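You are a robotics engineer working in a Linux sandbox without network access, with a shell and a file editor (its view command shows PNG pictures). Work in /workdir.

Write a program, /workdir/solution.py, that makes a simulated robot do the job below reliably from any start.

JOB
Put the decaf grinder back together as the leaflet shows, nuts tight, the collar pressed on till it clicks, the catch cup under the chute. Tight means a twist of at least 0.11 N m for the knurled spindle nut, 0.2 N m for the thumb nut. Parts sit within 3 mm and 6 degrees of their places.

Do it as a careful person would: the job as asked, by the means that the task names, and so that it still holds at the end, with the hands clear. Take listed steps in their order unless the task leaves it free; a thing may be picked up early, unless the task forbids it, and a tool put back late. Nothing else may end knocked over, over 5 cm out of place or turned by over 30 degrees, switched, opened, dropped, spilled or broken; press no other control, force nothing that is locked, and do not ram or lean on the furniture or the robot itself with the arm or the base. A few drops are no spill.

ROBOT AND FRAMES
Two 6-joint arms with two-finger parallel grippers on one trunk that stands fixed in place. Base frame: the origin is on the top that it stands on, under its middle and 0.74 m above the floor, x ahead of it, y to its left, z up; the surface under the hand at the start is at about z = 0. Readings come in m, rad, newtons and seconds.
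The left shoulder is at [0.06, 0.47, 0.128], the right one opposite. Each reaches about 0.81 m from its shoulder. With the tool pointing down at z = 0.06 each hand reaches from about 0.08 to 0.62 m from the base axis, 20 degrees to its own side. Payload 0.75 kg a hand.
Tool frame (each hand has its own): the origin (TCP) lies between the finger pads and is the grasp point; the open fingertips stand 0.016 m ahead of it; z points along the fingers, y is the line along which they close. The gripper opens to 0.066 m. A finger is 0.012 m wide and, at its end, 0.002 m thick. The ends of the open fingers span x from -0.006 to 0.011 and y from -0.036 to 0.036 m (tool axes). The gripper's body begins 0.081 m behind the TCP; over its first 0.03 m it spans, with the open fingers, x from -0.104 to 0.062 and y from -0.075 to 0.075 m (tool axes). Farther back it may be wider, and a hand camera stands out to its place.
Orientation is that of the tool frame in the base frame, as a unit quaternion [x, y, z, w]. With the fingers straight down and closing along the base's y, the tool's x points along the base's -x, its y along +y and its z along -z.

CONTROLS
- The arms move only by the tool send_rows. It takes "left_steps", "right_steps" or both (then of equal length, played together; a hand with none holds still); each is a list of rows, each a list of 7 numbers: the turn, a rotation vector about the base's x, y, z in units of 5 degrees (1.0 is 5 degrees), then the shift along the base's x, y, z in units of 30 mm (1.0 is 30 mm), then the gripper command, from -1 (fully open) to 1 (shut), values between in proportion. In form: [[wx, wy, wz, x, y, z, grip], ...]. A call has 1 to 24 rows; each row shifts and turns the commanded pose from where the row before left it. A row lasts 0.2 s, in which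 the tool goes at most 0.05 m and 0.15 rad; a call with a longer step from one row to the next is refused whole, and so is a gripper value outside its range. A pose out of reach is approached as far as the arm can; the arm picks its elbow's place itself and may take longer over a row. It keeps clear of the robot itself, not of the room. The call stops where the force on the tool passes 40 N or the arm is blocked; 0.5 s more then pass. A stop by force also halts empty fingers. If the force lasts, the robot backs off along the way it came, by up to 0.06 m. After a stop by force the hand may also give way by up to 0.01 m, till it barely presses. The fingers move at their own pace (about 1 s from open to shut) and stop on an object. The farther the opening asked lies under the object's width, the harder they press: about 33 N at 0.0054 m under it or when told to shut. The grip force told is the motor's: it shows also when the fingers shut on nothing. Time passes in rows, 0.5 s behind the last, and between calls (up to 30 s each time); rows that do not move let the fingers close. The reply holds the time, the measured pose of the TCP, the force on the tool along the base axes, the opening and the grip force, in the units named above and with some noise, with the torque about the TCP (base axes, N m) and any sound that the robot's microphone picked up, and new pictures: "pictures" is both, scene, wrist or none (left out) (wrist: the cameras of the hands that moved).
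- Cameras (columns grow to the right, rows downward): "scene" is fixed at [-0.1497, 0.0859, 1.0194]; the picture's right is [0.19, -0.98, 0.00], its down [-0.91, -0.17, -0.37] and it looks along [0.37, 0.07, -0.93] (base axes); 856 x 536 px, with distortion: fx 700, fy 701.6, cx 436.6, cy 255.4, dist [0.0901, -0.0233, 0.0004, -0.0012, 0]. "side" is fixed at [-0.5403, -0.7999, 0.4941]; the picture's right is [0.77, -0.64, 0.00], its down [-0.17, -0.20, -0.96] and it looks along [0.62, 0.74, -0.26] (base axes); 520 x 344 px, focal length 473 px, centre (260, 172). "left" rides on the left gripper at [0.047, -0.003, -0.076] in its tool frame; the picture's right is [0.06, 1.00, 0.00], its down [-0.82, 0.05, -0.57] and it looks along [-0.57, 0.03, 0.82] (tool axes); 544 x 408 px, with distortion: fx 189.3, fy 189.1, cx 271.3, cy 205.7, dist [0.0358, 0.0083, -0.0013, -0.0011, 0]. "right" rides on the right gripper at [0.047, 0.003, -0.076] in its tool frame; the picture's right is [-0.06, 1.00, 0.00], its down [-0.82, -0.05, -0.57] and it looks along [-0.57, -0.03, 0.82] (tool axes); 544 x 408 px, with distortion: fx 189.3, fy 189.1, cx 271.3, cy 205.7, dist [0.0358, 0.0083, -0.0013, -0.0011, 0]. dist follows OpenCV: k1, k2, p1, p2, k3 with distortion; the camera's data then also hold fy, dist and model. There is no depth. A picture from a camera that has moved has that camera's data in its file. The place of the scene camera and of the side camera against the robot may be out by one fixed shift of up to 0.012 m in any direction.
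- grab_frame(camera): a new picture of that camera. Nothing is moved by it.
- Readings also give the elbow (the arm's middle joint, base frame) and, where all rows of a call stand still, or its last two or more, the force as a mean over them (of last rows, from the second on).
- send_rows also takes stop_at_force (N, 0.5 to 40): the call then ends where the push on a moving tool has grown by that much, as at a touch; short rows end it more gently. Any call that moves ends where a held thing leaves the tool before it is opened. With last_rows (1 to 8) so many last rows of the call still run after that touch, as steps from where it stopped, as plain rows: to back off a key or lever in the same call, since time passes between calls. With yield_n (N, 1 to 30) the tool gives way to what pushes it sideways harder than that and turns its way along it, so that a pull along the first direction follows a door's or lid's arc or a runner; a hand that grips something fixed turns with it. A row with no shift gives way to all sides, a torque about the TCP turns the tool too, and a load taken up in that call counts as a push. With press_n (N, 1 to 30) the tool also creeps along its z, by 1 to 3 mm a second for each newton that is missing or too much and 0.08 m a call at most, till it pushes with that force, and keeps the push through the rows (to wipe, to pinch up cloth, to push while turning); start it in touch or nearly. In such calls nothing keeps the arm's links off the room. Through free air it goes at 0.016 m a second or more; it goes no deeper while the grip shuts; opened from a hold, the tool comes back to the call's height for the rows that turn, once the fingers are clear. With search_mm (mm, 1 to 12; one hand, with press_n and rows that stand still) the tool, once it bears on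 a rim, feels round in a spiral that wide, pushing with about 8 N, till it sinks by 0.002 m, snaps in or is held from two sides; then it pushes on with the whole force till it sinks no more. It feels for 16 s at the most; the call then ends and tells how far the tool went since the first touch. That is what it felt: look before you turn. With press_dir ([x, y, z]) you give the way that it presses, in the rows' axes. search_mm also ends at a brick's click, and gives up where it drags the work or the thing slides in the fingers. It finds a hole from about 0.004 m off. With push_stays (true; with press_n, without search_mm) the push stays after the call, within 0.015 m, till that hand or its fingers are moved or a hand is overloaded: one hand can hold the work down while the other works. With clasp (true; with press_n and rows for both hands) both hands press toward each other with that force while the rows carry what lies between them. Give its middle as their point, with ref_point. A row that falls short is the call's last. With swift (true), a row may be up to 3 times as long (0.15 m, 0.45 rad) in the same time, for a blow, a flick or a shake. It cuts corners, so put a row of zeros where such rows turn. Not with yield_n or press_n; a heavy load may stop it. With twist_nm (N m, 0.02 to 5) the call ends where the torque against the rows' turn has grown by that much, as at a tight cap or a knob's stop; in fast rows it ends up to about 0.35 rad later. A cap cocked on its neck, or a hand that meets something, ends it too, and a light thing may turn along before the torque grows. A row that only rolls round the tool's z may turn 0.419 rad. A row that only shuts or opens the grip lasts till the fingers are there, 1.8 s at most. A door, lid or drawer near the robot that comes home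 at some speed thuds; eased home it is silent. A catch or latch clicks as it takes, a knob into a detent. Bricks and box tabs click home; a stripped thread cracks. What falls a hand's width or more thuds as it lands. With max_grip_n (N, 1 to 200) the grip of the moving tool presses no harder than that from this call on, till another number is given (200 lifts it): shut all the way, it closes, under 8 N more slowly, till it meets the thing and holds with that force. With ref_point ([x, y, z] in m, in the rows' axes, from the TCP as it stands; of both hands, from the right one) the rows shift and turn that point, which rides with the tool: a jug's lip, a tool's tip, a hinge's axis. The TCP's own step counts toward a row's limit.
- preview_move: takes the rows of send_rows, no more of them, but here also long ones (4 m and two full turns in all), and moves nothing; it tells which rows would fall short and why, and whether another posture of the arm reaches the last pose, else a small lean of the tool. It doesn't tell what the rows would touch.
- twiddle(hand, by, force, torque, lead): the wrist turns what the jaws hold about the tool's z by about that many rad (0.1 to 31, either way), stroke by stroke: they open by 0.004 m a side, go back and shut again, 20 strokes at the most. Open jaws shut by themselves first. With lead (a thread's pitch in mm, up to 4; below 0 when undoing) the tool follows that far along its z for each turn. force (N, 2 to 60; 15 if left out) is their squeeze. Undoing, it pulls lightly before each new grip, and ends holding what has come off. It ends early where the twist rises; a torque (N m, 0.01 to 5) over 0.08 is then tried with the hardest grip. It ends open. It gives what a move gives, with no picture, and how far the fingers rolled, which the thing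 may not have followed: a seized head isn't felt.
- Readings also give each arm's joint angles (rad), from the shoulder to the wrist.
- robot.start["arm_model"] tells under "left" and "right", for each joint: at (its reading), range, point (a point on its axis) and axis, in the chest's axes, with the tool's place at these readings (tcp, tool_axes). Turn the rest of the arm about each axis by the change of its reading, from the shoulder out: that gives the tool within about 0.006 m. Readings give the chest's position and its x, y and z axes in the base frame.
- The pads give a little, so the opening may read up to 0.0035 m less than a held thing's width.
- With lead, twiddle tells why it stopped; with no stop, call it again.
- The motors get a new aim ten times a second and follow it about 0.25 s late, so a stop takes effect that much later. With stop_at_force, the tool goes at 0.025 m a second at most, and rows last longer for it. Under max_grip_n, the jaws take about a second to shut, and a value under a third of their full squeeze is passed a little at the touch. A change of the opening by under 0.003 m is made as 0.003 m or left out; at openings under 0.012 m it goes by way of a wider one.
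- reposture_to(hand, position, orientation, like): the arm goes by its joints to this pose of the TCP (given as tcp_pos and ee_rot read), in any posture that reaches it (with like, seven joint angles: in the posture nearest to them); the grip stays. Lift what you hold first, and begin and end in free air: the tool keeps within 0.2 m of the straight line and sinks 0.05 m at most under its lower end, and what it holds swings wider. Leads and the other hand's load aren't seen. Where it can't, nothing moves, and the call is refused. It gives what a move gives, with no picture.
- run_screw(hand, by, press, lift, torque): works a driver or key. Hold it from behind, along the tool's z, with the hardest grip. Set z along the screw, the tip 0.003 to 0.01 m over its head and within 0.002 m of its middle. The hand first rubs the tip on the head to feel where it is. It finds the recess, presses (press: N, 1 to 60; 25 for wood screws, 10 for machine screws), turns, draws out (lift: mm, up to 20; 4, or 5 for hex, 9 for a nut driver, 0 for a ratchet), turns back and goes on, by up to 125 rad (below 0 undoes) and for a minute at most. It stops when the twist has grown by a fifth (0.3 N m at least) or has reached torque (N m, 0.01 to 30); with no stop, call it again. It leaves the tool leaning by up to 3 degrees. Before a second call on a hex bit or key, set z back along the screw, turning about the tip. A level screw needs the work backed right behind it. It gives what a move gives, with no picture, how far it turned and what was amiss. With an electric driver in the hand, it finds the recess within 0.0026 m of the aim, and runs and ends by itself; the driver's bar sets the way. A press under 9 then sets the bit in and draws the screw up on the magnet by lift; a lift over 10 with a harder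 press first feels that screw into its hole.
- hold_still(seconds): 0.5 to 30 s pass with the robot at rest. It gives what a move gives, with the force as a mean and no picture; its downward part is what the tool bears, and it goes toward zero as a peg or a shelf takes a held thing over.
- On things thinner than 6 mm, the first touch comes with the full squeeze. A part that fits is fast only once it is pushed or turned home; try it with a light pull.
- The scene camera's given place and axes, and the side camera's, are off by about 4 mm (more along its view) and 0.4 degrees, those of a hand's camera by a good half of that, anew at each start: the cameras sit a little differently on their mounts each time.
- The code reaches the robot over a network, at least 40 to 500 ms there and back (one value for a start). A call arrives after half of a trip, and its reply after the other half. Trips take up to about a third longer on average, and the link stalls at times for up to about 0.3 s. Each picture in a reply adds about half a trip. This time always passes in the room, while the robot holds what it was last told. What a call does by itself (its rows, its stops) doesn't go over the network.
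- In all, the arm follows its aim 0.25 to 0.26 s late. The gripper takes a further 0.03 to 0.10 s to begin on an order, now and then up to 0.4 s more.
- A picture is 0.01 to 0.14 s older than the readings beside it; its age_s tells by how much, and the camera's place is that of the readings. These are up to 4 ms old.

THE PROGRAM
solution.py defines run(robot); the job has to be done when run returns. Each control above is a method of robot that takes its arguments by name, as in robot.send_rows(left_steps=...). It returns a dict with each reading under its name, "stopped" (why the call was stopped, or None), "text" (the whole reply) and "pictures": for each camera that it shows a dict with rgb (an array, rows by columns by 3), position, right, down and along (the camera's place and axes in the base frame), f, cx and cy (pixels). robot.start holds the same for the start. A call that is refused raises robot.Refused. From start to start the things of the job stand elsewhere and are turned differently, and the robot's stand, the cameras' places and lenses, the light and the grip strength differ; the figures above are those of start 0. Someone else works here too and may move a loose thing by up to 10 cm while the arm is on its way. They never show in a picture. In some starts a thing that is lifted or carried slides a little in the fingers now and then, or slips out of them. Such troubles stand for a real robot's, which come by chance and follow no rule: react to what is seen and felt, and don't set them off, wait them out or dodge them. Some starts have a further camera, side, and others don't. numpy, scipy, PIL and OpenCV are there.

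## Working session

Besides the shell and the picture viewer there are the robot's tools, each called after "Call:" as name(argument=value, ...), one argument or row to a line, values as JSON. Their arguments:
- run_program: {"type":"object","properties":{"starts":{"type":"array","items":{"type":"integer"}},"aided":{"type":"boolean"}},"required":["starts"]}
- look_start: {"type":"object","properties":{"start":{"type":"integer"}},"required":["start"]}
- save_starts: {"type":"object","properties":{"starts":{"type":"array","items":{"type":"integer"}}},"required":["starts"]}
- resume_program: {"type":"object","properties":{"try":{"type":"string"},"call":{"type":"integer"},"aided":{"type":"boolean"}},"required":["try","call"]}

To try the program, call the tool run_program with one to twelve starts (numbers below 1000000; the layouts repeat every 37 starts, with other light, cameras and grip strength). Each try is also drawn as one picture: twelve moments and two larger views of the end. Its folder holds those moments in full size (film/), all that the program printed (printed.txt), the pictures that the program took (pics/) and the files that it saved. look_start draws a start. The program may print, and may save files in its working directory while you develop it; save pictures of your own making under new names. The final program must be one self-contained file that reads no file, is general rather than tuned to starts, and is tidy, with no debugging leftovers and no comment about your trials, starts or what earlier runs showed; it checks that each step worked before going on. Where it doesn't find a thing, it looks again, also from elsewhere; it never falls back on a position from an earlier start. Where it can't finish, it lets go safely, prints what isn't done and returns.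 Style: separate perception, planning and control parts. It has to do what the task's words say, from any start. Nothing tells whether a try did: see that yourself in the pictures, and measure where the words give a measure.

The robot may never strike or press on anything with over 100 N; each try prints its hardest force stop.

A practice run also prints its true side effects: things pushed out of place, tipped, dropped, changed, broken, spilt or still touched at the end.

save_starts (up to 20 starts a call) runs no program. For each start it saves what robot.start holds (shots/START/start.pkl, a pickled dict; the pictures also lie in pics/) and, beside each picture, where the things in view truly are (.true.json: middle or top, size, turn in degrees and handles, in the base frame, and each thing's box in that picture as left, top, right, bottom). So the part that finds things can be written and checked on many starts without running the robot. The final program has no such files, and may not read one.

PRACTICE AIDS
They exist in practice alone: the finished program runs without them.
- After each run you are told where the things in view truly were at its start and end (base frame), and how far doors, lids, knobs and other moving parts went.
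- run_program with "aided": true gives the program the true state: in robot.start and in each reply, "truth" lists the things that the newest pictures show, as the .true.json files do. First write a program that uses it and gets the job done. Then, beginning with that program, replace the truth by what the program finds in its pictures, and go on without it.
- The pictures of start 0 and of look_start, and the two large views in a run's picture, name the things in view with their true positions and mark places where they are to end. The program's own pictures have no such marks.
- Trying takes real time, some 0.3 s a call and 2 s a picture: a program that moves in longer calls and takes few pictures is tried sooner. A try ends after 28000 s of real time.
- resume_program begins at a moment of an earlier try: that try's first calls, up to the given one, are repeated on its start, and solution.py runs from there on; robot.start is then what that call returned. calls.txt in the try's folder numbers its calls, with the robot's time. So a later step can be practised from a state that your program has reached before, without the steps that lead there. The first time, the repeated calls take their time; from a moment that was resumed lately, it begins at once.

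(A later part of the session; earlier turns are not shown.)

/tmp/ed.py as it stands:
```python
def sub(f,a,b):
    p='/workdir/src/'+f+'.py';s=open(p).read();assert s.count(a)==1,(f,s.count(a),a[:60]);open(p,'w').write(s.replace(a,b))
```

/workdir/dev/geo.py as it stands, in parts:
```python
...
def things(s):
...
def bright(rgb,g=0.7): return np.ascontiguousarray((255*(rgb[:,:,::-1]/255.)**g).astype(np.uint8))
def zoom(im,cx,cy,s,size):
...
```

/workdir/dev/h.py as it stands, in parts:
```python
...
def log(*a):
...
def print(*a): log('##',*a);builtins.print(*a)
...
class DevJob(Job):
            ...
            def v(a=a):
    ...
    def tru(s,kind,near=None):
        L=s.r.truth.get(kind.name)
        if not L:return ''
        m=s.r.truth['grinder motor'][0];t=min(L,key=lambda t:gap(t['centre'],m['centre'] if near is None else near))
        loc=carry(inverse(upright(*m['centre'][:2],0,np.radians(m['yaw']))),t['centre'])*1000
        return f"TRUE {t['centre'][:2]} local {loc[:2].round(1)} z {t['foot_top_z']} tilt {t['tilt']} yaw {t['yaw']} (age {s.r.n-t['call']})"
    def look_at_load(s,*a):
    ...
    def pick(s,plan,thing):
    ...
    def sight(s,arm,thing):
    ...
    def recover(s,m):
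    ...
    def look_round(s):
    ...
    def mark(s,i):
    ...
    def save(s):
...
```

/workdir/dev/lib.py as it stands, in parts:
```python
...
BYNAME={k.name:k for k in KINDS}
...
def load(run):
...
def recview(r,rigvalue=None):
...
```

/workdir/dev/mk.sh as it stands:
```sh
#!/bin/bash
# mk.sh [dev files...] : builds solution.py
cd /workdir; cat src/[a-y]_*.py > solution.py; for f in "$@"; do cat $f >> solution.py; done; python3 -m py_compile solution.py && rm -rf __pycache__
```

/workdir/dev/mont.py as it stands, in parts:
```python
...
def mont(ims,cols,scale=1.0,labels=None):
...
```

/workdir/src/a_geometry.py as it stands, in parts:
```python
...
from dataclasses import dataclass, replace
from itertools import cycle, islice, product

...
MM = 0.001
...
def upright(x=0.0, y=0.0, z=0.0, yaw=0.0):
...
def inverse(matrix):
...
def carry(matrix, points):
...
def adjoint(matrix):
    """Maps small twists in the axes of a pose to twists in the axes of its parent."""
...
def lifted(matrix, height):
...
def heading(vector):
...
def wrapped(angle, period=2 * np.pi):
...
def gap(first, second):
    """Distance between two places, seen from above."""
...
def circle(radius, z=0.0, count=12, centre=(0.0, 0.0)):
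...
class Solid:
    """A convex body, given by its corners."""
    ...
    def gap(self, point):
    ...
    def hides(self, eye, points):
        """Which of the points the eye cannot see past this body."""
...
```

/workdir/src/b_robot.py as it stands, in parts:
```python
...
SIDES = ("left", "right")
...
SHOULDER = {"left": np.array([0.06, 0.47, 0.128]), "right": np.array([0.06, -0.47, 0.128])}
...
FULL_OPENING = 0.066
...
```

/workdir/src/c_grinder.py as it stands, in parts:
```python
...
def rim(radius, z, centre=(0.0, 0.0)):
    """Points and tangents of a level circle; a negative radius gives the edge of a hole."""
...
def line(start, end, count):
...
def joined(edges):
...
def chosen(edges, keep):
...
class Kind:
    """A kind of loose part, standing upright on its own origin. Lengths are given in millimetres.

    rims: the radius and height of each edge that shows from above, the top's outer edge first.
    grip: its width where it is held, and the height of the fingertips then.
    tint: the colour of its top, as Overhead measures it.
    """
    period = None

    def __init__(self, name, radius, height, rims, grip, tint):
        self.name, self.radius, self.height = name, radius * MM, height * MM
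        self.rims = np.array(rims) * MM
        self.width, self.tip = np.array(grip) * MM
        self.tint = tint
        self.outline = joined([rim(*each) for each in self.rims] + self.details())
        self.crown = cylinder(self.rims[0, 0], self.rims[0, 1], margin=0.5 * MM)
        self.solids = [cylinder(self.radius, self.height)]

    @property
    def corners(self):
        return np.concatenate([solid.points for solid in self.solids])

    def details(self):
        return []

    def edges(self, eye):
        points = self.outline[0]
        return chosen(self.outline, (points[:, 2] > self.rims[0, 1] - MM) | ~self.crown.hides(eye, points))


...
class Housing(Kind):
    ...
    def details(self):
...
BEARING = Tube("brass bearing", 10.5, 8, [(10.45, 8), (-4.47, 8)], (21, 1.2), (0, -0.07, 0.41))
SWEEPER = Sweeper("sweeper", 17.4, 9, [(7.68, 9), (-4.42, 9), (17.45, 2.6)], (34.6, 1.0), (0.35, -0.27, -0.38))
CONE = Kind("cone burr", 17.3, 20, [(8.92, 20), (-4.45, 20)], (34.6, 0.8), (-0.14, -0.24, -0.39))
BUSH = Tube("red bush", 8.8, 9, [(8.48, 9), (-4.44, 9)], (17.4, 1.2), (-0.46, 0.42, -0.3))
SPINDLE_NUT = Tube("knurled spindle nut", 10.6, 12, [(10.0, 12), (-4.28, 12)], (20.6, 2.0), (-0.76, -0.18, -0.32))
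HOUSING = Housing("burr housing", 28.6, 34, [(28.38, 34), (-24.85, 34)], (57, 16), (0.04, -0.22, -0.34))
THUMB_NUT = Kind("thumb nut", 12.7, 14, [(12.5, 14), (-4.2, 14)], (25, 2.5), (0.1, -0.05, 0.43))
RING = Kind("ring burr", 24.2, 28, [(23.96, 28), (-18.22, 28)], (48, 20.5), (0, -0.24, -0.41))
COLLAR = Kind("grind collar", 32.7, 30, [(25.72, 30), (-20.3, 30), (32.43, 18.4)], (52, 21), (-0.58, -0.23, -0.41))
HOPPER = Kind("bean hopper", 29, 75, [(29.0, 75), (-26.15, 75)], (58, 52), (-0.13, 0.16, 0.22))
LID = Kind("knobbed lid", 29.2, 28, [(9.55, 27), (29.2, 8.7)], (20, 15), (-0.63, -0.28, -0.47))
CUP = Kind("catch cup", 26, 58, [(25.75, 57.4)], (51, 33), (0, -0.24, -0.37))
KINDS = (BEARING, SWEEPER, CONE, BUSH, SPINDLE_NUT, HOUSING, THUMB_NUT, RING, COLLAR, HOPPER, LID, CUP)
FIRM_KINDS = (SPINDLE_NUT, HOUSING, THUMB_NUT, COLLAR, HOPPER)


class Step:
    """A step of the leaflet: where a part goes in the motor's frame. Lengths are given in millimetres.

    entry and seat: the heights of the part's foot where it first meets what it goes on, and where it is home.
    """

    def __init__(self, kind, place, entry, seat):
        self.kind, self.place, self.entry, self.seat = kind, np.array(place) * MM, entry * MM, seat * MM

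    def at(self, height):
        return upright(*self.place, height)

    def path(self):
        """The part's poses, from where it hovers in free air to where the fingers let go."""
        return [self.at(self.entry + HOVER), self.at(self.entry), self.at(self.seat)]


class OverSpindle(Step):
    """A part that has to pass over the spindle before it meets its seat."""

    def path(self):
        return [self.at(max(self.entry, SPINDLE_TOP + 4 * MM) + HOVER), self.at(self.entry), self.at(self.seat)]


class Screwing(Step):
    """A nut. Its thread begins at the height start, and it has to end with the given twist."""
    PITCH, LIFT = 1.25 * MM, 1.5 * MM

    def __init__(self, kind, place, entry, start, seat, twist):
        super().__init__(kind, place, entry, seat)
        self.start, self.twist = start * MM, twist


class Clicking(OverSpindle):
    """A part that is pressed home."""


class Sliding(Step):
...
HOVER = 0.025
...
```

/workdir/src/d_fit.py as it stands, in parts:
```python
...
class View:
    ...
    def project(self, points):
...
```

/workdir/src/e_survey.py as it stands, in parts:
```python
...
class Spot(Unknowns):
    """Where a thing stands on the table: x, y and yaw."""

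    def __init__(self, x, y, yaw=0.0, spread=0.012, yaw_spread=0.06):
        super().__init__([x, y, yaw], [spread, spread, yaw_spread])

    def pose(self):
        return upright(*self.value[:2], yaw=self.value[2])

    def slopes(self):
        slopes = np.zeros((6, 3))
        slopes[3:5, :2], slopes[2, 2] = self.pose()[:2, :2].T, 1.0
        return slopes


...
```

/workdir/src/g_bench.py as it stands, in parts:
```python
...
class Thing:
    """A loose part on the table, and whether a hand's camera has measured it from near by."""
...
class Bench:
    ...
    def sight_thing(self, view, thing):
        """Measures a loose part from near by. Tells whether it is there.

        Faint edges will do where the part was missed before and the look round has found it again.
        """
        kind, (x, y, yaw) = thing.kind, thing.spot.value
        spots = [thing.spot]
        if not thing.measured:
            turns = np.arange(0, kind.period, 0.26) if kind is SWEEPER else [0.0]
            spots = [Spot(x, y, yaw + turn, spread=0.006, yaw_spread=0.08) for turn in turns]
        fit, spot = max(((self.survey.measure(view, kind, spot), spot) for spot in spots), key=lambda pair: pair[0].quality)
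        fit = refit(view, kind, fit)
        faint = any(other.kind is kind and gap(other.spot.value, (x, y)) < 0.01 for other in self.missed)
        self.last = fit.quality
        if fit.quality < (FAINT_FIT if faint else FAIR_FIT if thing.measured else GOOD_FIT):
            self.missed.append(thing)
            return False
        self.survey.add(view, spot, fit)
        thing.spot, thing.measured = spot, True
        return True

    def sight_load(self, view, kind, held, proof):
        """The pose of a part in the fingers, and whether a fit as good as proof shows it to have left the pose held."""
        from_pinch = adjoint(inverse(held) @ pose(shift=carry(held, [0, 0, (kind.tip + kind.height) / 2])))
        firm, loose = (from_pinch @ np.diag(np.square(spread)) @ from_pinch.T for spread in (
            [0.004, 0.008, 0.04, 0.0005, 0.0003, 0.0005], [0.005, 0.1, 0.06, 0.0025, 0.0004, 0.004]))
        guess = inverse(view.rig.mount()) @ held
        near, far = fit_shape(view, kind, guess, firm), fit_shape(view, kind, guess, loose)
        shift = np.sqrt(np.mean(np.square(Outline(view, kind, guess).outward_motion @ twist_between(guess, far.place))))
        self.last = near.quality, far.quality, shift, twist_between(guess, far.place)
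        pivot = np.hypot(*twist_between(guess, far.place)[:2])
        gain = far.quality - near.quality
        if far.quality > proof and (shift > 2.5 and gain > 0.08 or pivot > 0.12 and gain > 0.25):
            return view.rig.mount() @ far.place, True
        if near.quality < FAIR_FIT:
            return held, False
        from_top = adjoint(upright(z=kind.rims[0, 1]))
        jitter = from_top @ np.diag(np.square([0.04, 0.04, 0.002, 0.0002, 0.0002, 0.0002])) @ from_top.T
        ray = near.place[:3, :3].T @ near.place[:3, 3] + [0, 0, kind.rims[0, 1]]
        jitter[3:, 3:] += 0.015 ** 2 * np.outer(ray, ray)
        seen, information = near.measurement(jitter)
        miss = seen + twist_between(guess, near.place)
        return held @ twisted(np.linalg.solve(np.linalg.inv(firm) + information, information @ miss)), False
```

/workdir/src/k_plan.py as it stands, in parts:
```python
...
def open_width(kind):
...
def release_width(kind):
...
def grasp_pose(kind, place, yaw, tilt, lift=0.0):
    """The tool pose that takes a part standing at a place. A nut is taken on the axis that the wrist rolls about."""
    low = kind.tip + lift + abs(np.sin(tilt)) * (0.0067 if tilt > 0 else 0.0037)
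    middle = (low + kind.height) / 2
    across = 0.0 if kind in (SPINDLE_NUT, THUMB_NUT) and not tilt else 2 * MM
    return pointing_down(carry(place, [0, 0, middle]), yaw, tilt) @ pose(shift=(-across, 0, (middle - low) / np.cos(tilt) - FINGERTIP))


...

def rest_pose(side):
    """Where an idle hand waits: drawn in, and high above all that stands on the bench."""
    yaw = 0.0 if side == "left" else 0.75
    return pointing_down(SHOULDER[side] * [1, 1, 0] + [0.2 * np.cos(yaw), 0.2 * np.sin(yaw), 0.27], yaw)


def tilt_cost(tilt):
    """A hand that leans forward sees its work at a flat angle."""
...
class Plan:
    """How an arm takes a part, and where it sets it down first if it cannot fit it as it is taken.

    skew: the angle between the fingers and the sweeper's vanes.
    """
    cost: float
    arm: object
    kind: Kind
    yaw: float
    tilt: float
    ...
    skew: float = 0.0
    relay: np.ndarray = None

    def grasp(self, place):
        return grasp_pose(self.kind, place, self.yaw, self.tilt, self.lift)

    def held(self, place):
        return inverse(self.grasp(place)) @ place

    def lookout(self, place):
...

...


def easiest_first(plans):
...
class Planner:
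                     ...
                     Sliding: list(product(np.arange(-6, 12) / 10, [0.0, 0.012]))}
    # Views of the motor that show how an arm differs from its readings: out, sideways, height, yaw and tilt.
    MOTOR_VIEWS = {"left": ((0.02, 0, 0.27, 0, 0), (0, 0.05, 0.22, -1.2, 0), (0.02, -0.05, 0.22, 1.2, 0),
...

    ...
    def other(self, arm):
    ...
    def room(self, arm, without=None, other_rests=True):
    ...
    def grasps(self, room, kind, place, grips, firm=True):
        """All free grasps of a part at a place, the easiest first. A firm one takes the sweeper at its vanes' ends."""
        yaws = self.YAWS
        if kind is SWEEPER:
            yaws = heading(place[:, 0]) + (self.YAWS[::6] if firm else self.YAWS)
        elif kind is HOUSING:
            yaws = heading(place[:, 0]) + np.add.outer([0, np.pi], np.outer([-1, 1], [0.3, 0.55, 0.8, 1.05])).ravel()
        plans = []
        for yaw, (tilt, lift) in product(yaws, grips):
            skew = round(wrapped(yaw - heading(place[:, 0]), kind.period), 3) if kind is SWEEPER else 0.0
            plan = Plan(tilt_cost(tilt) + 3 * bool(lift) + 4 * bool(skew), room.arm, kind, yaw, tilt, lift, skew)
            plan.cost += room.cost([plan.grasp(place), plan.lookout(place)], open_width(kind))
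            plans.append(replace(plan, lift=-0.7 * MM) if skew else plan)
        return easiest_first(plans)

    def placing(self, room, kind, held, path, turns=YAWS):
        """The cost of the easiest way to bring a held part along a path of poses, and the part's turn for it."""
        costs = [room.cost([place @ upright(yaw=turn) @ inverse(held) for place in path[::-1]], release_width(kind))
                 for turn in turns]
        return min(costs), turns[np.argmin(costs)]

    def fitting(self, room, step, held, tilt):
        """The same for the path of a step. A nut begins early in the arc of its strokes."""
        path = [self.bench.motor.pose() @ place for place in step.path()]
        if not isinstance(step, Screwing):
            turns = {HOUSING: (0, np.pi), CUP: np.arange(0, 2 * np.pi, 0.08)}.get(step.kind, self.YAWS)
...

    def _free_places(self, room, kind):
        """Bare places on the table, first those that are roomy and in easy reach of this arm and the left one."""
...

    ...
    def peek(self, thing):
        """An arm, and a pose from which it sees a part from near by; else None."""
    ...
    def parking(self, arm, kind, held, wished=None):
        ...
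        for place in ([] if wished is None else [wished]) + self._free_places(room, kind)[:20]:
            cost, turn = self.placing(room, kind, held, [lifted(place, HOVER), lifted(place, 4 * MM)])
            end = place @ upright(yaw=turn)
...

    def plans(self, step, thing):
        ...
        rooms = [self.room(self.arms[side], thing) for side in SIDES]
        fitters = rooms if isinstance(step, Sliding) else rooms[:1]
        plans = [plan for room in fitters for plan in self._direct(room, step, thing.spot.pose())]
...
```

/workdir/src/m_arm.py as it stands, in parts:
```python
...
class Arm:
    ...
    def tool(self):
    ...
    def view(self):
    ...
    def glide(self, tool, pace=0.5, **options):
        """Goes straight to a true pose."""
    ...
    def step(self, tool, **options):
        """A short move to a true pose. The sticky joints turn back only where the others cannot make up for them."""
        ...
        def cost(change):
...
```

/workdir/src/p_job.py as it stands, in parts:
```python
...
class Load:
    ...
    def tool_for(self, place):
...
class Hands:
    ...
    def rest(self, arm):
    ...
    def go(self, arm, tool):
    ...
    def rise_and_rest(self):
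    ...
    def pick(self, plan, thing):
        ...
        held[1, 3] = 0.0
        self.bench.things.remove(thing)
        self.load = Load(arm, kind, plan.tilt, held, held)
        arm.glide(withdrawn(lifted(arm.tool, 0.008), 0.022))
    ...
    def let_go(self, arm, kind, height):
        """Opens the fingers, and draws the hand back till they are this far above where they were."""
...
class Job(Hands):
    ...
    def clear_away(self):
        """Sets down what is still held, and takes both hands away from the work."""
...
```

View /tmp/o.png

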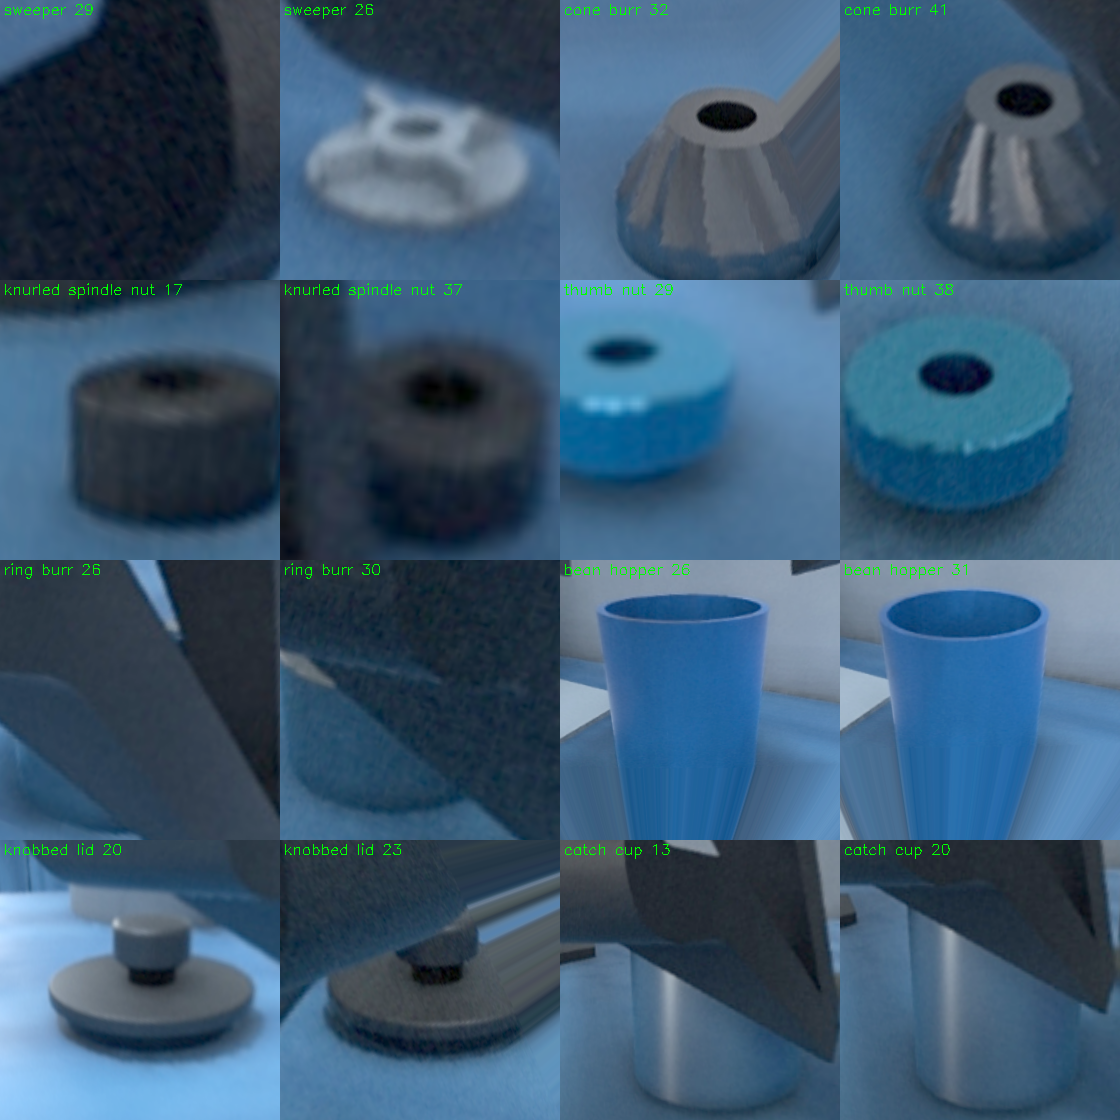

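```bash
cd /workdir; cat > /tmp/e1.py <<'E'
exec(open('/tmp/ed.py').read())
sub('c_grinder','''    period = None

    def __init__(self, name, radius, height, rims, grip, tint):
        self.name, self.radius, self.height = name, radius * MM, height * MM
''','''    period, angle = None, 0.0

    def __init__(self, name, radius, height, rims, grip, tint):
        self.part, self.name, self.radius, self.height = self, name, radius * MM, height * MM
''')
sub('c_grinder','''    def details(self):
        return []

''','''    def details(self):
        return []

    def pinch_height(self, fingertips):
        return (fingertips + self.height) / 2

''')
sub('c_grinder','''FIRM_KINDS = (SPINDLE_NUT, HOUSING, THUMB_NUT, COLLAR, HOPPER)
''','''FIRM_KINDS = (SPINDLE_NUT, HOUSING, THUMB_NUT, COLLAR, HOPPER)


@dataclass
class Build:
    """A round part from all sides, in millimetres and degrees.

    sides: the radius and height at the foot and at the top of each stretch of its outside, from the foot up.
    bores: the radius of the hole in its foot and in its top. waist: a height at which it is widest.
    rests: the angles by which it can tip over and come to rest.
    """
    sides: list
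    bores: tuple
    waist: float
    rests: tuple


BUILDS = {BEARING: Build([(10.5, 0, 10.5, 8)], (4.45, 4.45), 5, (90,)),
          SWEEPER: Build([(17.4, 0, 17.4, 2.6), (7.7, 2.6, 7.7, 9)], (4.4, 4.4), 2, (180,)),
          CONE: Build([(17.3, 0, 17.3, 3), (17.3, 3, 8.9, 20)], (4.45, 4.45), 2.5, (116, 180)),
          BUSH: Build([(8.6, 0, 8.6, 9)], (4.45, 4.45), 5.5, (90,)),
          SPINDLE_NUT: Build([(10.3, 0, 10.3, 12)], (4.3, 4.3), 7, (90,)),
          THUMB_NUT: Build([(7.5, 0, 7.5, 6), (12.5, 6, 12.5, 14)], (4.2, 4.2), 10, (50, 90, 180)),
          RING: Build([(24, 0, 24, 28)], (18.2, 18.2), 16, (90,)),
          HOPPER: Build([(20, 0, 20, 11), (29, 11, 29, 75)], (17, 26.15), 45, (90, 180)),
          LID: Build([(25.7, 0, 25.7, 6), (29.2, 6, 29.2, 9), (5.5, 9, 5.5, 16), (10, 16, 10, 28)], (0, 0), 7.5, (135, 180)),
          CUP: Build([(25.75, 0, 25.75, 58)], (0, 24), 32, (90, 180))}


class Fallen(Kind):
    """A round part that has tipped by an angle, with its top toward x. The origin lies on the floor under its waist."""

    def __init__(self, part, angle):
        build = BUILDS[part]
        self.part, self.angle, self.name, self.tint = part, angle, part.name, part.tint
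        self.period = 2 * np.pi if np.sin(angle) > 0.01 else None
        self.sides = np.array(build.sides) * MM
        ends = np.unique(self.sides.reshape(-1, 2), axis=0)
        tipped = pose((0, angle, 0)) @ upright(z=-build.waist * MM)
        hull = carry(tipped, np.concatenate([circle(*end) for end in ends]))
        self.inner = lifted(tipped, -hull[:, 2].min())
        self.solids = [Solid(hull - [0, 0, hull[:, 2].min()])]
        self.radius, self.height, self.waist = np.hypot(*hull[:, :2].T).max(), np.ptp(hull[:, 2]), -hull[:, 2].min()
        self.width, self.tip = 2 * ends[:, 0].max(), max(MM, self.waist - 0.01)
        holes = [rim(-bore * MM, z) for bore, z in zip(build.bores, (0, part.height)) if bore]
        self.outline = joined([rim(*end) for end in ends] + holes)
        self.cores = [Solid(np.r_[circle(*side[:2], 24), circle(*side[2:], 24)], -0.15 * MM) for side in self.sides]

    def pinch_height(self, fingertips):
        return max(fingertips, self.waist)

    def edges(self, eye):
        eye, edges = carry(inverse(self.inner), eye), [self.outline]
        for (foot, low, top, high), sign in product(self.sides, (-1, 1)):
            cosine = (foot - (foot - top) * (eye[2] - low) / (high - low)) / (np.hypot(*eye[:2]) + 1e-9)
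            if abs(cosine) < 1:
                ends = carry(upright(yaw=heading(eye) + sign * np.arccos(cosine)), [[foot, 0, low], [top, 0, high]])
                edges.append(line(*ends[::sign], 2 + int((high - low) / (2.5 * MM))))
        edges = joined(edges)
        points, tangents = chosen(edges, ~np.any([core.hides(eye, edges[0]) for core in self.cores], axis=0))
        return carry(self.inner, points), tangents @ self.inner[:3, :3].T


FALLEN = {part: [Fallen(part, np.radians(angle)) for angle in build.rests] for part, build in BUILDS.items()}
''')
sub('e_survey','''    """Where a thing stands on the table: x, y and yaw."""

    def __init__(self, x, y, yaw=0.0, spread=0.012, yaw_spread=0.06):
        super().__init__([x, y, yaw], [spread, spread, yaw_spread])

    def pose(self):
        return upright(*self.value[:2], yaw=self.value[2])
''','''    """Where a thing stands on a level floor, which is mostly the table: x, y and yaw."""

    def __init__(self, x, y, yaw=0.0, spread=0.012, yaw_spread=0.06, floor=0.0):
        super().__init__([x, y, yaw], [spread, spread, yaw_spread])
        self.floor = floor

    def pose(self):
        return upright(*self.value[:2], self.floor, self.value[2])
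''')
sub('g_bench','''Spot(x, y, yaw + turn, spread=0.006, yaw_spread=0.08)''','''Spot(x, y, yaw + turn, 0.006, 0.08, thing.spot.floor)''')
sub('g_bench','''carry(held, [0, 0, (kind.tip + kind.height) / 2])''','''carry(held, [0, 0, kind.pinch_height(kind.tip)])''')
sub('g_bench','''        from_top = adjoint(upright(z=kind.rims[0, 1]))''','''        from_top = adjoint(upright(z=kind.height))''')
sub('g_bench','''[0, 0, kind.rims[0, 1]]''','''[0, 0, kind.height]''')
sub('k_plan','''    middle = (low + kind.height) / 2
''','''    middle = kind.pinch_height(low)
''')
sub('k_plan','''    skew: the angle between the fingers and the sweeper's vanes.
    """''','''    skew: the angle between the hand's yaw and that of a part that is not round as seen from above.
    turned: for a fallen part, the form in which it is set down, and that form's pose in the frame of the present one.
    """''')
sub('k_plan','''    relay: np.ndarray = None

''','''    relay: np.ndarray = None
    turned: tuple = None

''')
sub('k_plan','''        return inverse(self.grasp(place)) @ place
''','''        return inverse(self.grasp(place)) @ place @ (self.turned[1] if self.turned else np.eye(4))
''')
sub('k_plan','''    # Views of the motor that show''','''    TURNING_GRIPS = list(product((0.0, -0.3, 0.3, -0.55, 0.55, -0.65, 0.65, -0.75, 0.8, -0.9, 0.95), [0.0]))
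    MOST_TURN = 1.85
    # Views of the motor that show''')
sub('k_plan','''        plans = []
        for yaw, (tilt, lift) in product(yaws, grips):
            skew = round(wrapped(yaw - heading(place[:, 0]), kind.period), 3) if kind is SWEEPER else 0.0
            plan = Plan(tilt_cost(tilt) + 3 * bool(lift) + 4 * bool(skew), room.arm, kind, yaw, tilt, lift, skew)
            plan.cost += room.cost([plan.grasp(place), plan.lookout(place)], open_width(kind))
            plans.append(replace(plan, lift=-0.7 * MM) if skew else plan)
''','''        elif kind.period:
            yaws = heading(place[:, 0]) + np.array([0, np.pi])
        plans = []
        for yaw, (tilt, lift) in product(yaws, grips):
            skew = round(wrapped(yaw - heading(place[:, 0]), kind.period or 2 * np.pi), 3)
            plan = Plan(tilt_cost(tilt) + 3 * bool(lift), room.arm, kind, yaw, tilt, lift, skew)
            plan.cost += room.cost([plan.grasp(place), plan.lookout(place)], open_width(kind))
            plans.append(replace(plan, cost=plan.cost + 4, lift=-0.7 * MM) if kind is SWEEPER and skew else plan)
''')
sub('k_plan','''        """The cost of the easiest way to bring a held part along a path of poses, and the part's turn for it."""
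        costs = [room.cost([place @ upright(yaw=turn) @ inverse(held) for place in path[::-1]], release_width(kind))
                 for turn in turns]
''','''        """The cost of the easiest way to bring a held part along a path of poses, and the part's turn for it.

        A part that lies on its side is best left with its top toward the shoulder.
        """
        costs = [room.cost([place @ upright(yaw=turn) @ inverse(held) for place in path[::-1]], release_width(kind))
                 for turn in turns]
        if kind.angle > 1 and kind.period:
            costs += 1 - np.cos(heading(SHOULDER[room.arm.side] - path[-1][:3, 3]) - heading(path[-1][:, 0]) - turns)
''')
sub('k_plan','''    def _free_places(self, room, kind):''','''    def _turns(self, plan):
        """The ways in which a grasp can turn a fallen part toward upright, or else merely move it."""
        form, plans = plan.kind, [replace(plan, cost=plan.cost + 18)]
        for sense, short in product((1, -1), (0.0, 0.1, 0.2, 0.3)):
            turn, facing = min(form.angle, self.MOST_TURN) - short, plan.skew + np.arccos(sense)
            if abs(plan.tilt + sense * turn) < 1.15 and (form.period is None or np.cos(facing) > 0.9):
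                turned = fallen(form.part, round(form.angle - turn, 3))
                change = upright(yaw=facing) @ form.inner @ inverse(turned.inner)
                plans.append(replace(plan, cost=plan.cost + 25 * short, turned=(turned, change)))
        return plans

    def _rightings(self, room, thing):
        """Plans by which an arm stands a fallen part up, or brings it nearer to that."""
        place, spots = thing.spot.pose(), self._free_places(room, thing.kind)[:3]
        plans, known = [], {}
        for plan in [plan for grasp in self.grasps(room, thing.kind, place, self.TURNING_GRIPS) for plan in self._turns(grasp)]:
            form, held = plan.turned[0] if plan.turned else plan.kind, plan.held(place)
            key = (form, plan.tilt, round(held[0, 2], 2))
            if key not in known:
                known[key] = min(((self.placing(room, form, held, parking_path(spot))[0], spot) for spot in spots),
                                 key=lambda option: option[0], default=(np.inf, None))
            plans.append(replace(plan, cost=plan.cost + known[key][0], relay=known[key][1]))
        return plans

    def _free_places(self, room, kind):''')
sub('k_plan','''[lifted(place, HOVER), lifted(place, 4 * MM)])''','''parking_path(place))''')
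sub('k_plan','''def rest_pose(side):''','''def parking_path(place):
    return [lifted(place, HOVER), lifted(place, 4 * MM)]


def rest_pose(side):''')
sub('k_plan','''        fitters = rooms if isinstance''','''        if thing.kind is not step.kind:
            return easiest_first(plan for room in rooms for plan in self._rightings(room, thing))
        fitters = rooms if isinstance''')
sub('c_grinder','''FALLEN = {part: [Fallen(part, np.radians(angle))''','''fallen = cache(Fallen)
FALLEN = {part: [fallen(part, np.radians(angle))''')
sub('a_geometry','''from itertools''','''from functools import cache
from itertools''')
sub('p_job','''        if kind is SWEEPER:
            plan.yaw''','''        if kind.period:
            plan.yaw''')
sub('p_job','''        self.bench.things.remove(thing)
''','''        if plan.turned:
            kind, held = plan.turned[0], held @ plan.turned[1]
        self.bench.things.remove(thing)
''')
E
python3 /tmp/e1.py; python3 -V; cat dev/c1.py | head -30
```

```text
Python 3.13.15
from p1 import *
def state(run,i,call):
    D=pickle.load(open(f'/workdir/runs/{run}/rec.pkl','rb'));O=pickle.loads(D['marks'][i][1])
    b=Bench();b.motor=Spot(*O['motor']);b.leaflet=O['leaflet'];b.things=[Thing(BYNAME[n],Spot(*v)) for n,v in O['things']];b.clutter=[Solid(c) for c in O['clutter']]
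    for st in STEPS[:i]: b.add_fitted(st)
    arms={h:Fake(h) for h in SIDES}
    r=[t for t in D['trace'] if t[0]<=call and 'left_tcp_pos' in t[3]][-1][3]
    for h,a in arms.items(): a.rig.value=O['rigs'][h];a.joints=np.delete(r[h+'_joint angles'],2)
    return D,b,arms,Planner(b,arms)
if __name__=='__main__':
  for run,call in(('031_start11',901),('031_start27',852)):
    D,b,arms,P=state(run,12,call);b.things=[];held=[r for r in D['rec'] if r['held'] is not None][-1]['held'];a=arms['left']
    place=P.parking(a,CUP,held);room=P.room(a,other_rests=False)
    c,turn=P.placing(P.room(a),CUP,held,[lifted(place,HOVER),place]);goal=lifted(place,HOVER)@upright(yaw=turn)@inverse(held)
    cargo=carry(held,CUP.solids[0].points);s,e=a.joints,a.rig.joints(goal);print(place[:2,3],c,s,e,len(room.firsts),len(b.clutter))
    for h in (.15,.24,.36):
        st=[s,room.raised(s,h),room.raised(e,h),e];G=np.array([room.gaps(j,.05,cargo) for p,q in zip(st,st[1:]) for j in np.linspace(p,q,15)])
        print(h,np.unravel_index(G.argmin(),G.shape),G.min().round(3),G.shape)
```

```bash
cd /workdir; cat > dev/e_top.py <<'E'
def topple(j,thing,rng):
    kind,P=thing.kind,j.planner;place=thing.spot.pose();want=rng.uniform(1.25,1.7) if rng.random()<.5 or kind in(BEARING,BUSH,SPINDLE_NUT,RING) else rng.uniform(2.1,2.4)
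    if kind in (SWEEPER,CONE,LID): want=rng.uniform(1.9,2.4)
    best=None
    for side in SIDES:
        room=P.room(j.arms[side],thing);spots=P._free_places(room,HOPPER)[:2];known={}
        for plan in P.grasps(room,kind,place,[(-.7,0),(-.55,0),(.8,0),(-.3,0),(0,0)]):
            sense=-1 if plan.tilt<=0 else 1
            turned=fallen(kind,want);p=replace(plan,turned=(turned,upright(yaw=plan.skew+np.arccos(sense))@inverse(turned.inner)));held=p.held(place)
            if plan.tilt not in known:
                known[plan.tilt]=(np.inf,)
                for h in (0.002,.01,.02,.03,.045,.06):
                    o=min(((*P.placing(room,turned,held,[lifted(s,h+.03),lifted(s,h)]),lifted(s,h)) for s in spots),key=lambda o:o[0])
                    if o[0]<9: known[plan.tilt]=(o[0]+200*h,o[1],o[2]);break
            c=plan.cost+known[plan.tilt][0]
            if c<np.inf and (best is None or c<best[0]): best=(c,p,*known[plan.tilt][1:])
    if best is None: log('no topple',kind.name);return
    _,plan,turn,spot=best;arm=plan.arm
    j.rest(P.other(arm));arm.grip=1-2*open_width(kind)/FULL_OPENING
    j.go(arm,plan.lookout(place));j.sight(arm,thing);j.pick(plan,thing)
    end=spot@upright(yaw=turn);j.go(arm,j.load.tool_for(lifted(end,.03)));j.look_at_load();arm.glide(j.load.tool_for(end));j.let_go(arm,kind,.05);j.rest(arm)
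    j.r.grab_frame(camera='scene');t=min(j.r.truth[kind.name],key=lambda t:gap(t['centre'],spot[:3,3]))
    log('TOPPLED',kind.name,f'by {want:.2f} from {spot[2,3]:.3f} at',spot[:2,3],t)
    big=Kind(kind.name,1000*np.hypot(kind.radius,kind.height/2),1000*t['foot_top_z'][1],[(10,10)],(20,1),kind.tint)
    new=Thing(big,Spot(*t['centre'][:2]));j.bench.things.append(new)
    pk=P.peek(new)
    if pk: j.go(*pk);pk[0].view();j.rec[-1]['tag']='peek '+kind.name
def run(robot):
    j=DevJob(robot);rng=np.random.default_rng(int(abs(robot.start['left_tcp_pos'][0]*1e4)))
    try:
        j.rise_and_rest();j.look_round()
        ts=[t for t in j.bench.things if t.kind in BUILDS];rng.shuffle(ts)
        for t in ts[:7]:
            j.now=t.kind.name
            try: topple(j,t,rng)
            except Mishap as m:
                log('mishap',m);j.recover(m)
        j.clear_away();j.mark(0);j.look_round()
    except Exception: log(traceback.format_exc());print(traceback.format_exc()[-400:])
    j.save()
E
dev/mk.sh dev/h.py dev/e_top.py
```

```text
(no output)
```

Call:
run_program(
  starts=[30,31,32,33],
  aided=true,
)

```text
start 30: the program ran to its end; ended at 387 s after 188 calls; force stops 0; side effects: none; picture: runs/036_start30/film.png
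truly, at the start (base frame, m): grinder motor middle [0.312, 0.18, 0.078], turned 10.0 degrees; brass bearing middle [0.312, 0.393, 0.004], turned 140.0 degrees; sweeper middle [0.298, 0.569, 0.005], turned -59.0 degrees; cone burr middle [0.162, 0.124, 0.01], turned -164.0 degrees; red bush middle [0.072, 0.286, 0.005], turned 130.0 degrees; burr housing middle [0.394, 0.384, 0.017], turned -98.0 degrees; ring burr middle [0.115, 0.209, 0.014], turned -108.0 degrees; bean hopper middle [0.552, -0.007, 0.038], turned -157.0 degrees; knobbed lid middle [0.197, -0.044, 0.014], turned 167.0 degrees; catch cup middle [0.304, -0.206, 0.029], turned 65.0 degrees; knurled spindle nut middle [0.247, 0.42, 0.006], turned -6.0 degrees; thumb nut middle [0.214, -0.12, 0.007], turned -57.0 degrees; thumb nut middle [0.294, 0.319, 0.007], turned 35.0 degrees; grind collar middle [0.349, -0.005, 0.015], turned 102.0 degrees; tap handle middle [0.285, -0.38, 0.07], turned 90.0 degrees; tap handle middle [0.345, -0.38, 0.07], turned 90.0 degrees
truly, at the end (base frame, m): grinder motor middle [0.312, 0.18, 0.078], turned 10.0 degrees; brass bearing middle [0.312, 0.393, 0.004], turned 140.0 degrees; sweeper middle [0.096, 0.086, 0.005], turned -136.0 degrees; cone burr middle [0.181, 0.042, 0.01], turned -158.0 degrees; red bush middle [0.072, 0.286, 0.005], turned 130.0 degrees; burr housing middle [0.394, 0.384, 0.017], turned -98.0 degrees; ring burr middle [0.094, 0.156, 0.025], turned 45.0 degrees; bean hopper middle [0.552, -0.007, 0.038], turned -157.0 degrees; knobbed lid middle [0.226, -0.299, 0.014], turned 119.0 degrees; catch cup middle [0.114, 0.045, 0.029], turned 158.0 degrees; knurled spindle nut middle [0.247, 0.42, 0.006], turned -6.0 degrees; thumb nut middle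 [0.203, 0.021, 0.007], turned -23.0 degrees; thumb nut middle [0.294, 0.319, 0.007], turned 35.0 degrees; grind collar middle [0.349, -0.005, 0.015], turned 102.0 degrees; tap handle middle [0.345, -0.38, 0.07], turned 90.0 degrees; tap handle middle [0.285, -0.38, 0.07], turned 90.0 degrees
calls 188 real 314s

start 31: the program ran to its end; ended at 477 s after 213 calls; force stops 0; side effects: none; picture: runs/036_start31/film.png
truly, at the start (base frame, m): grinder motor middle [0.391, 0.152, 0.078], turned -5.0 degrees; brass bearing middle [0.339, 0.323, 0.004], turned -168.0 degrees; sweeper middle [0.238, 0.156, 0.005], turned -153.0 degrees; cone burr middle [0.237, 0.278, 0.01], turned -120.0 degrees; red bush middle [0.176, 0.308, 0.005], turned -12.0 degrees; burr housing middle [0.45, 0.387, 0.017], turned -67.0 degrees; ring burr middle [0.147, 0.106, 0.014], turned -42.0 degrees; bean hopper middle [0.386, -0.009, 0.038], turned 165.0 degrees; knobbed lid middle [0.478, -0.075, 0.014], turned -171.0 degrees; catch cup middle [0.284, -0.249, 0.029], turned 135.0 degrees; knurled spindle nut middle [0.355, 0.421, 0.006], turned -13.0 degrees; thumb nut middle [0.295, -0.179, 0.007], turned -141.0 degrees; thumb nut middle [0.14, -0.047, 0.007], turned 15.0 degrees; grind collar middle [0.41, -0.221, 0.015], turned 86.0 degrees; grinder leaflet middle [0.629, 0.317, 0.133], turned -91.0 degrees; tap handle middle [0.335, -0.43, 0.07], turned 90.0 degrees
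truly, at the end (base frame, m): grinder motor middle [0.391, 0.152, 0.078], turned -5.0 degrees; brass bearing middle [0.36, 0.326, 0.011], turned 26.0 degrees; sweeper middle [0.238, 0.156, 0.005], turned -153.0 degrees; cone burr middle [0.238, 0.278, 0.01], turned -120.0 degrees; red bush middle [0.178, 0.316, 0.005], turned -17.0 degrees; burr housing middle [0.45, 0.387, 0.017], turned -67.0 degrees; ring burr middle [0.147, 0.104, 0.014], turned -42.0 degrees; bean hopper middle [0.198, 0.273, 0.029], turned -153.0 degrees; knobbed lid middle [0.2, -0.349, 0.014], turned -63.0 degrees; catch cup middle [0.187, 0.017, 0.026], turned -151.0 degrees; knurled spindle nut middle [0.355, 0.421, 0.006], turned -13.0 degrees; thumb nut middle [0.094, -0.05, 0.012], turned -132.0 degrees; thumb nut middle [0.154, -0.074, 0.007], turned -132.0 degrees; grind collar middle [0.41, -0.221, 0.015], turned 86.0 degrees; tap handle middle [0.335, -0.43, 0.07], turned 90.0 degrees; tap handle middle [0.275, -0.43, 0.07], turned 90.0 degrees
calls 213 real 353s

start 32: the program ran to its end; ended at 405 s after 218 calls; force stops 0; side effects: none; picture: runs/036_start32/film.png
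truly, at the start (base frame, m): grinder motor middle [0.382, 0.188, 0.078], turned 178.0 degrees; brass bearing middle [0.347, 0.027, 0.004], turned 177.0 degrees; sweeper middle [0.146, 0.242, 0.005], turned 99.0 degrees; cone burr middle [0.274, 0.35, 0.01], turned -52.0 degrees; red bush middle [0.307, 0.056, 0.005], turned 176.0 degrees; burr housing middle [0.365, 0.408, 0.017], turned 92.0 degrees; ring burr middle [0.216, 0.209, 0.014], turned -22.0 degrees; bean hopper middle [0.463, -0.25, 0.038], turned -160.0 degrees; knobbed lid middle [0.351, -0.101, 0.014], turned 22.0 degrees; catch cup middle [0.604, -0.132, 0.029], turned -39.0 degrees; knurled spindle nut middle [0.254, 0.5, 0.006], turned -156.0 degrees; thumb nut middle [0.254, -0.069, 0.007], turned -123.0 degrees; thumb nut middle [0.434, -0.019, 0.007], turned -34.0 degrees; grind collar middle [0.18, -0.213, 0.015], turned 65.0 degrees; grinder leaflet middle [0.616, 0.377, 0.133], turned -88.0 degrees; tap handle middle [0.275, -0.43, 0.07], turned 90.0 degrees
truly, at the end (base frame, m): grinder motor middle [0.382, 0.188, 0.078], turned 178.0 degrees; brass bearing middle [0.098, -0.066, 0.011], turned 30.0 degrees; sweeper middle [0.146, 0.242, 0.005], turned 99.0 degrees; cone burr middle [0.274, 0.35, 0.01], turned -52.0 degrees; red bush middle [0.262, 0.024, 0.009], turned 15.0 degrees; burr housing middle [0.365, 0.408, 0.017], turned 92.0 degrees; ring burr middle [0.216, 0.209, 0.014], turned -22.0 degrees; bean hopper middle [0.463, -0.25, 0.038], turned -160.0 degrees; knobbed lid middle [0.351, -0.101, 0.014], turned 23.0 degrees; catch cup middle [0.159, 0.0, 0.026], turned -166.0 degrees; knurled spindle nut middle [0.441, 0.47, 0.01], turned -135.0 degrees; thumb nut middle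 [0.254, -0.069, 0.007], turned -123.0 degrees; thumb nut middle [0.129, 0.137, 0.007], turned 22.0 degrees; grind collar middle [0.18, -0.213, 0.015], turned 65.0 degrees; tap handle middle [0.335, -0.43, 0.07], turned 90.0 degrees; tap handle middle [0.275, -0.43, 0.07], turned 90.0 degrees
calls 218 real 308s

start 33: the program ran to its end; ended at 445 s after 207 calls; force stops 0; side effects: none; picture: runs/036_start33/film.png
truly, at the start (base frame, m): grinder motor middle [0.378, 0.172, 0.078], turned -19.0 degrees; brass bearing middle [0.275, 0.319, 0.004], turned -106.0 degrees; sweeper middle [0.132, 0.316, 0.005], turned -70.0 degrees; cone burr middle [0.428, 0.54, 0.01], turned -102.0 degrees; red bush middle [0.324, 0.343, 0.005], turned -174.0 degrees; burr housing middle [0.432, 0.387, 0.017], turned -82.0 degrees; ring burr middle [0.549, -0.051, 0.014], turned 123.0 degrees; bean hopper middle [0.186, 0.033, 0.038], turned 69.0 degrees; knobbed lid middle [0.374, -0.01, 0.014], turned -18.0 degrees; catch cup middle [0.341, -0.151, 0.029], turned 138.0 degrees; knurled spindle nut middle [0.145, 0.25, 0.006], turned 99.0 degrees; thumb nut middle [0.534, -0.207, 0.007], turned 8.0 degrees; thumb nut middle [0.216, -0.15, 0.007], turned -109.0 degrees; grind collar middle [0.453, -0.111, 0.015], turned -116.0 degrees; grinder leaflet middle [0.618, 0.25, 0.133], turned -91.0 degrees; tap handle middle [0.275, -0.43, 0.07], turned 90.0 degrees
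truly, at the end (base frame, m): 
calls 207 real 335s
```

```bash
cd /workdir; for s in 30 31 32 33; do echo == $s; grep -E "TOPPLED|mishap|no topple|Error|stock" runs/036_start$s/log.txt | sed -E "s/\{'name.*'centre': (\[[^]]*\]).*'yaw'/\1 yaw/; s/, 'foot_top.*//" | cut -c1-200; done
cat > dev/t3.py <<'E'
exec(open('/workdir/dev/lib.py').read())
ims=[];lab=[]
for run in sys.argv[1:]:
    D=load(run)
    for r in D['rec']:
        if not r['tag'].startswith('peek'): continue
        n=r['tag'][5:];v=recview(r);tool=v.rig.tool(v.posture);t=min(r['truth'][n],key=lambda t:np.linalg.norm(np.cross(tool[:3,2],t['centre']-tool[:3,3])))
        p=carry(inverse(v.camera),t['centre']);u=v.project(p);k=BYNAME[n]
        ims.append(zoom(bright(v.rgb,.7),*u,2.6*np.hypot(k.radius,k.height/2)*189/p[2],190)[0]);lab.append(f"{n.split()[-1]} {t['tilt']} {run[-2:]}")
o=np.argsort(lab);cv2.imwrite('/tmp/o.png',mont([ims[i] for i in o],7,1,[lab[i] for i in o])[...,::-1])
E
python3 dev/t3.py 036_start3{0,1,2,3}
```

```text
== 30
  43 stock burr 0.64/11 swee 0.60/14 hous 0.59/12 nut 0.54/8 nut 0.51/12 bear 0.51/12 nut 0.47/13 bush 0.46/12 cup 0.43/7 burr 0.43/10 coll 0.42/9 lid 0.42/9 hopp 0.41/11 13 of 13
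mishap the knobbed lid has slipped out of the fingers
TOPPLED sweeper by 2.10 from 0.045 at [0.11 0.06] [0.098, 0.083, 0.005] yaw: -133.0, 'tilt': 180
mishap the cone burr is not where it was seen
TOPPLED catch cup by 2.23 from 0.045 at [ 0.18 -0.02] [0.114, 0.045, 0.029] yaw: 158.0, 'tilt': 0
no topple thumb nut
TOPPLED thumb nut by 1.31 from 0.002 at [0.2  0.01] [0.203, 0.021, 0.007] yaw: -23.0, 'tilt': 0
TOPPLED ring burr by 1.61 from 0.002 at [0.08 0.16] [0.094, 0.156, 0.025] yaw: 45.0, 'tilt': 90
  188 stock hous 0.59/13 burr 0.59/9 cup 0.55/10 bear 0.54/12 bush 0.48/12 nut 0.46/13 hopp 0.45/11 coll 0.44/9 lid 0.41/7 nut 0.40/10 nut 0.19/9 11 of 13
== 31
  43 stock hous 0.63/8 burr 0.62/5 nut 0.60/5 hopp 0.56/5 bear 0.53/5 burr 0.52/7 bush 0.51/6 nut 0.49/5 cup 0.46/6 nut 0.45/7 swee 0.43/4 coll 0.43/6 lid 0.39/4 13 of 13
TOPPLED brass bearing by 1.29 from 0.002 at [0.36 0.33] [0.36, 0.326, 0.011] yaw: 26.0, 'tilt': 90
TOPPLED catch cup by 2.27 from 0.045 at [0.2  0.01] [0.187, 0.017, 0.026] yaw: -151.0, 'tilt': 90
mishap the knobbed lid has slipped out of the fingers
no topple cone burr
TOPPLED bean hopper by 2.40 from 0.060 at [0.08 0.18] [0.198, 0.273, 0.029] yaw: -153.0, 'tilt': 90
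TOPPLED thumb nut by 2.25 from 0.060 at [ 0.11 -0.03] [0.154, -0.074, 0.007] yaw: -132.0, 'tilt': 0
TOPPLED thumb nut by 1.33 from 0.002 at [ 0.1  -0.05] [0.094, -0.05, 0.012] yaw: -132.0, 'tilt': 90
  213 stock hous 0.61/9 burr 0.60/7 nut 0.57/6 nut 0.51/7 swee 0.45/6 lid 0.43/4 coll 0.42/6 burr 0.38/8 8 of 13
== 32
  43 stock hous 0.68/7 burr 0.64/5 burr 0.63/7 nut 0.60/4 bear 0.53/4 hopp 0.53/4 nut 0.50/6 swee 0.50/6 nut 0.43/7 lid 0.43/6 bush 0.42/5 coll 0.40/5 cup 0.33/6 13 of 13
TOPPLED catch cup by 1.66 from 0.002 at [ 0.15 -0.  ] [0.159, 0.0, 0.026] yaw: -166.0, 'tilt': 90
TOPPLED brass bearing by 1.52 from 0.002 at [ 0.1  -0.06] [0.098, -0.066, 0.011] yaw: 30.0, 'tilt': 90
no topple thumb nut
TOPPLED thumb nut by 2.20 from 0.060 at [0.14 0.13] [0.129, 0.137, 0.007] yaw: 22.0, 'tilt': 180
TOPPLED knurled spindle nut by 1.36 from 0.002 at [0.44 0.46] [0.441, 0.47, 0.01] yaw: -135.0, 'tilt': 90
TOPPLED red bush by 1.41 from 0.002 at [0.26 0.03] [0.262, 0.024, 0.009] yaw: 15.0, 'tilt': 90
mishap the knobbed lid has slipped out of the fingers
  218 stock hous 0.66/7 burr 0.66/5 burr 0.60/7 nut 0.56/6 hopp 0.54/6 swee 0.50/7 coll 0.45/5 lid 0.42/6 nut 0.32/6 nut 0.22/9 bush 0.18/4 11 of 13
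== 33
  43 stock hopp 0.61/4 burr 0.57/6 hous 0.56/6 burr 0.52/3 swee 0.52/6 cup 0.51/3 nut 0.49/4 bush 0.49/4 nut 0.49/5 nut 0.47/2 lid 0.43/4 coll 0.43/3 bear 0.41/5 13 of 13
TOPPLED thumb nut by 2.14 from 0.045 at [ 0.11 -0.  ] [0.105, -0.003, 0.057] yaw: -130.0, 'tilt': 122
TOPPLED cone burr by 2.16 from 0.060 at [0.1  0.12] [0.428, 0.54, 0.01] yaw: -102.0, 'tilt': 0
TOPPLED knurled spindle nut by 1.27 from 0.002 at [0.1  0.12] [0.145, 0.25, 0.006] yaw: 99.0, 'tilt': 0
mishap the knobbed lid has slipped out of the fingers
no topple sweeper
TOPPLED brass bearing by 1.45 from 0.002 at [0.14 0.15] [0.275, 0.319, 0.004] yaw: -106.0, 'tilt': 0
TOPPLED thumb nut by 1.32 from 0.002 at [ 0.17 -0.05] [0.105, -0.003, 0.057] yaw: -130.0, 'tilt': 122
  207 stock hopp 0.61/4 cup 0.57/3 hous 0.57/6 burr 0.56/581 burr 0.56/3 swee 0.53/6 bush 0.52/4 lid 0.43/343 coll 0.42/3 nut 0.33/21 nut 0.28/138 11 of 13
```

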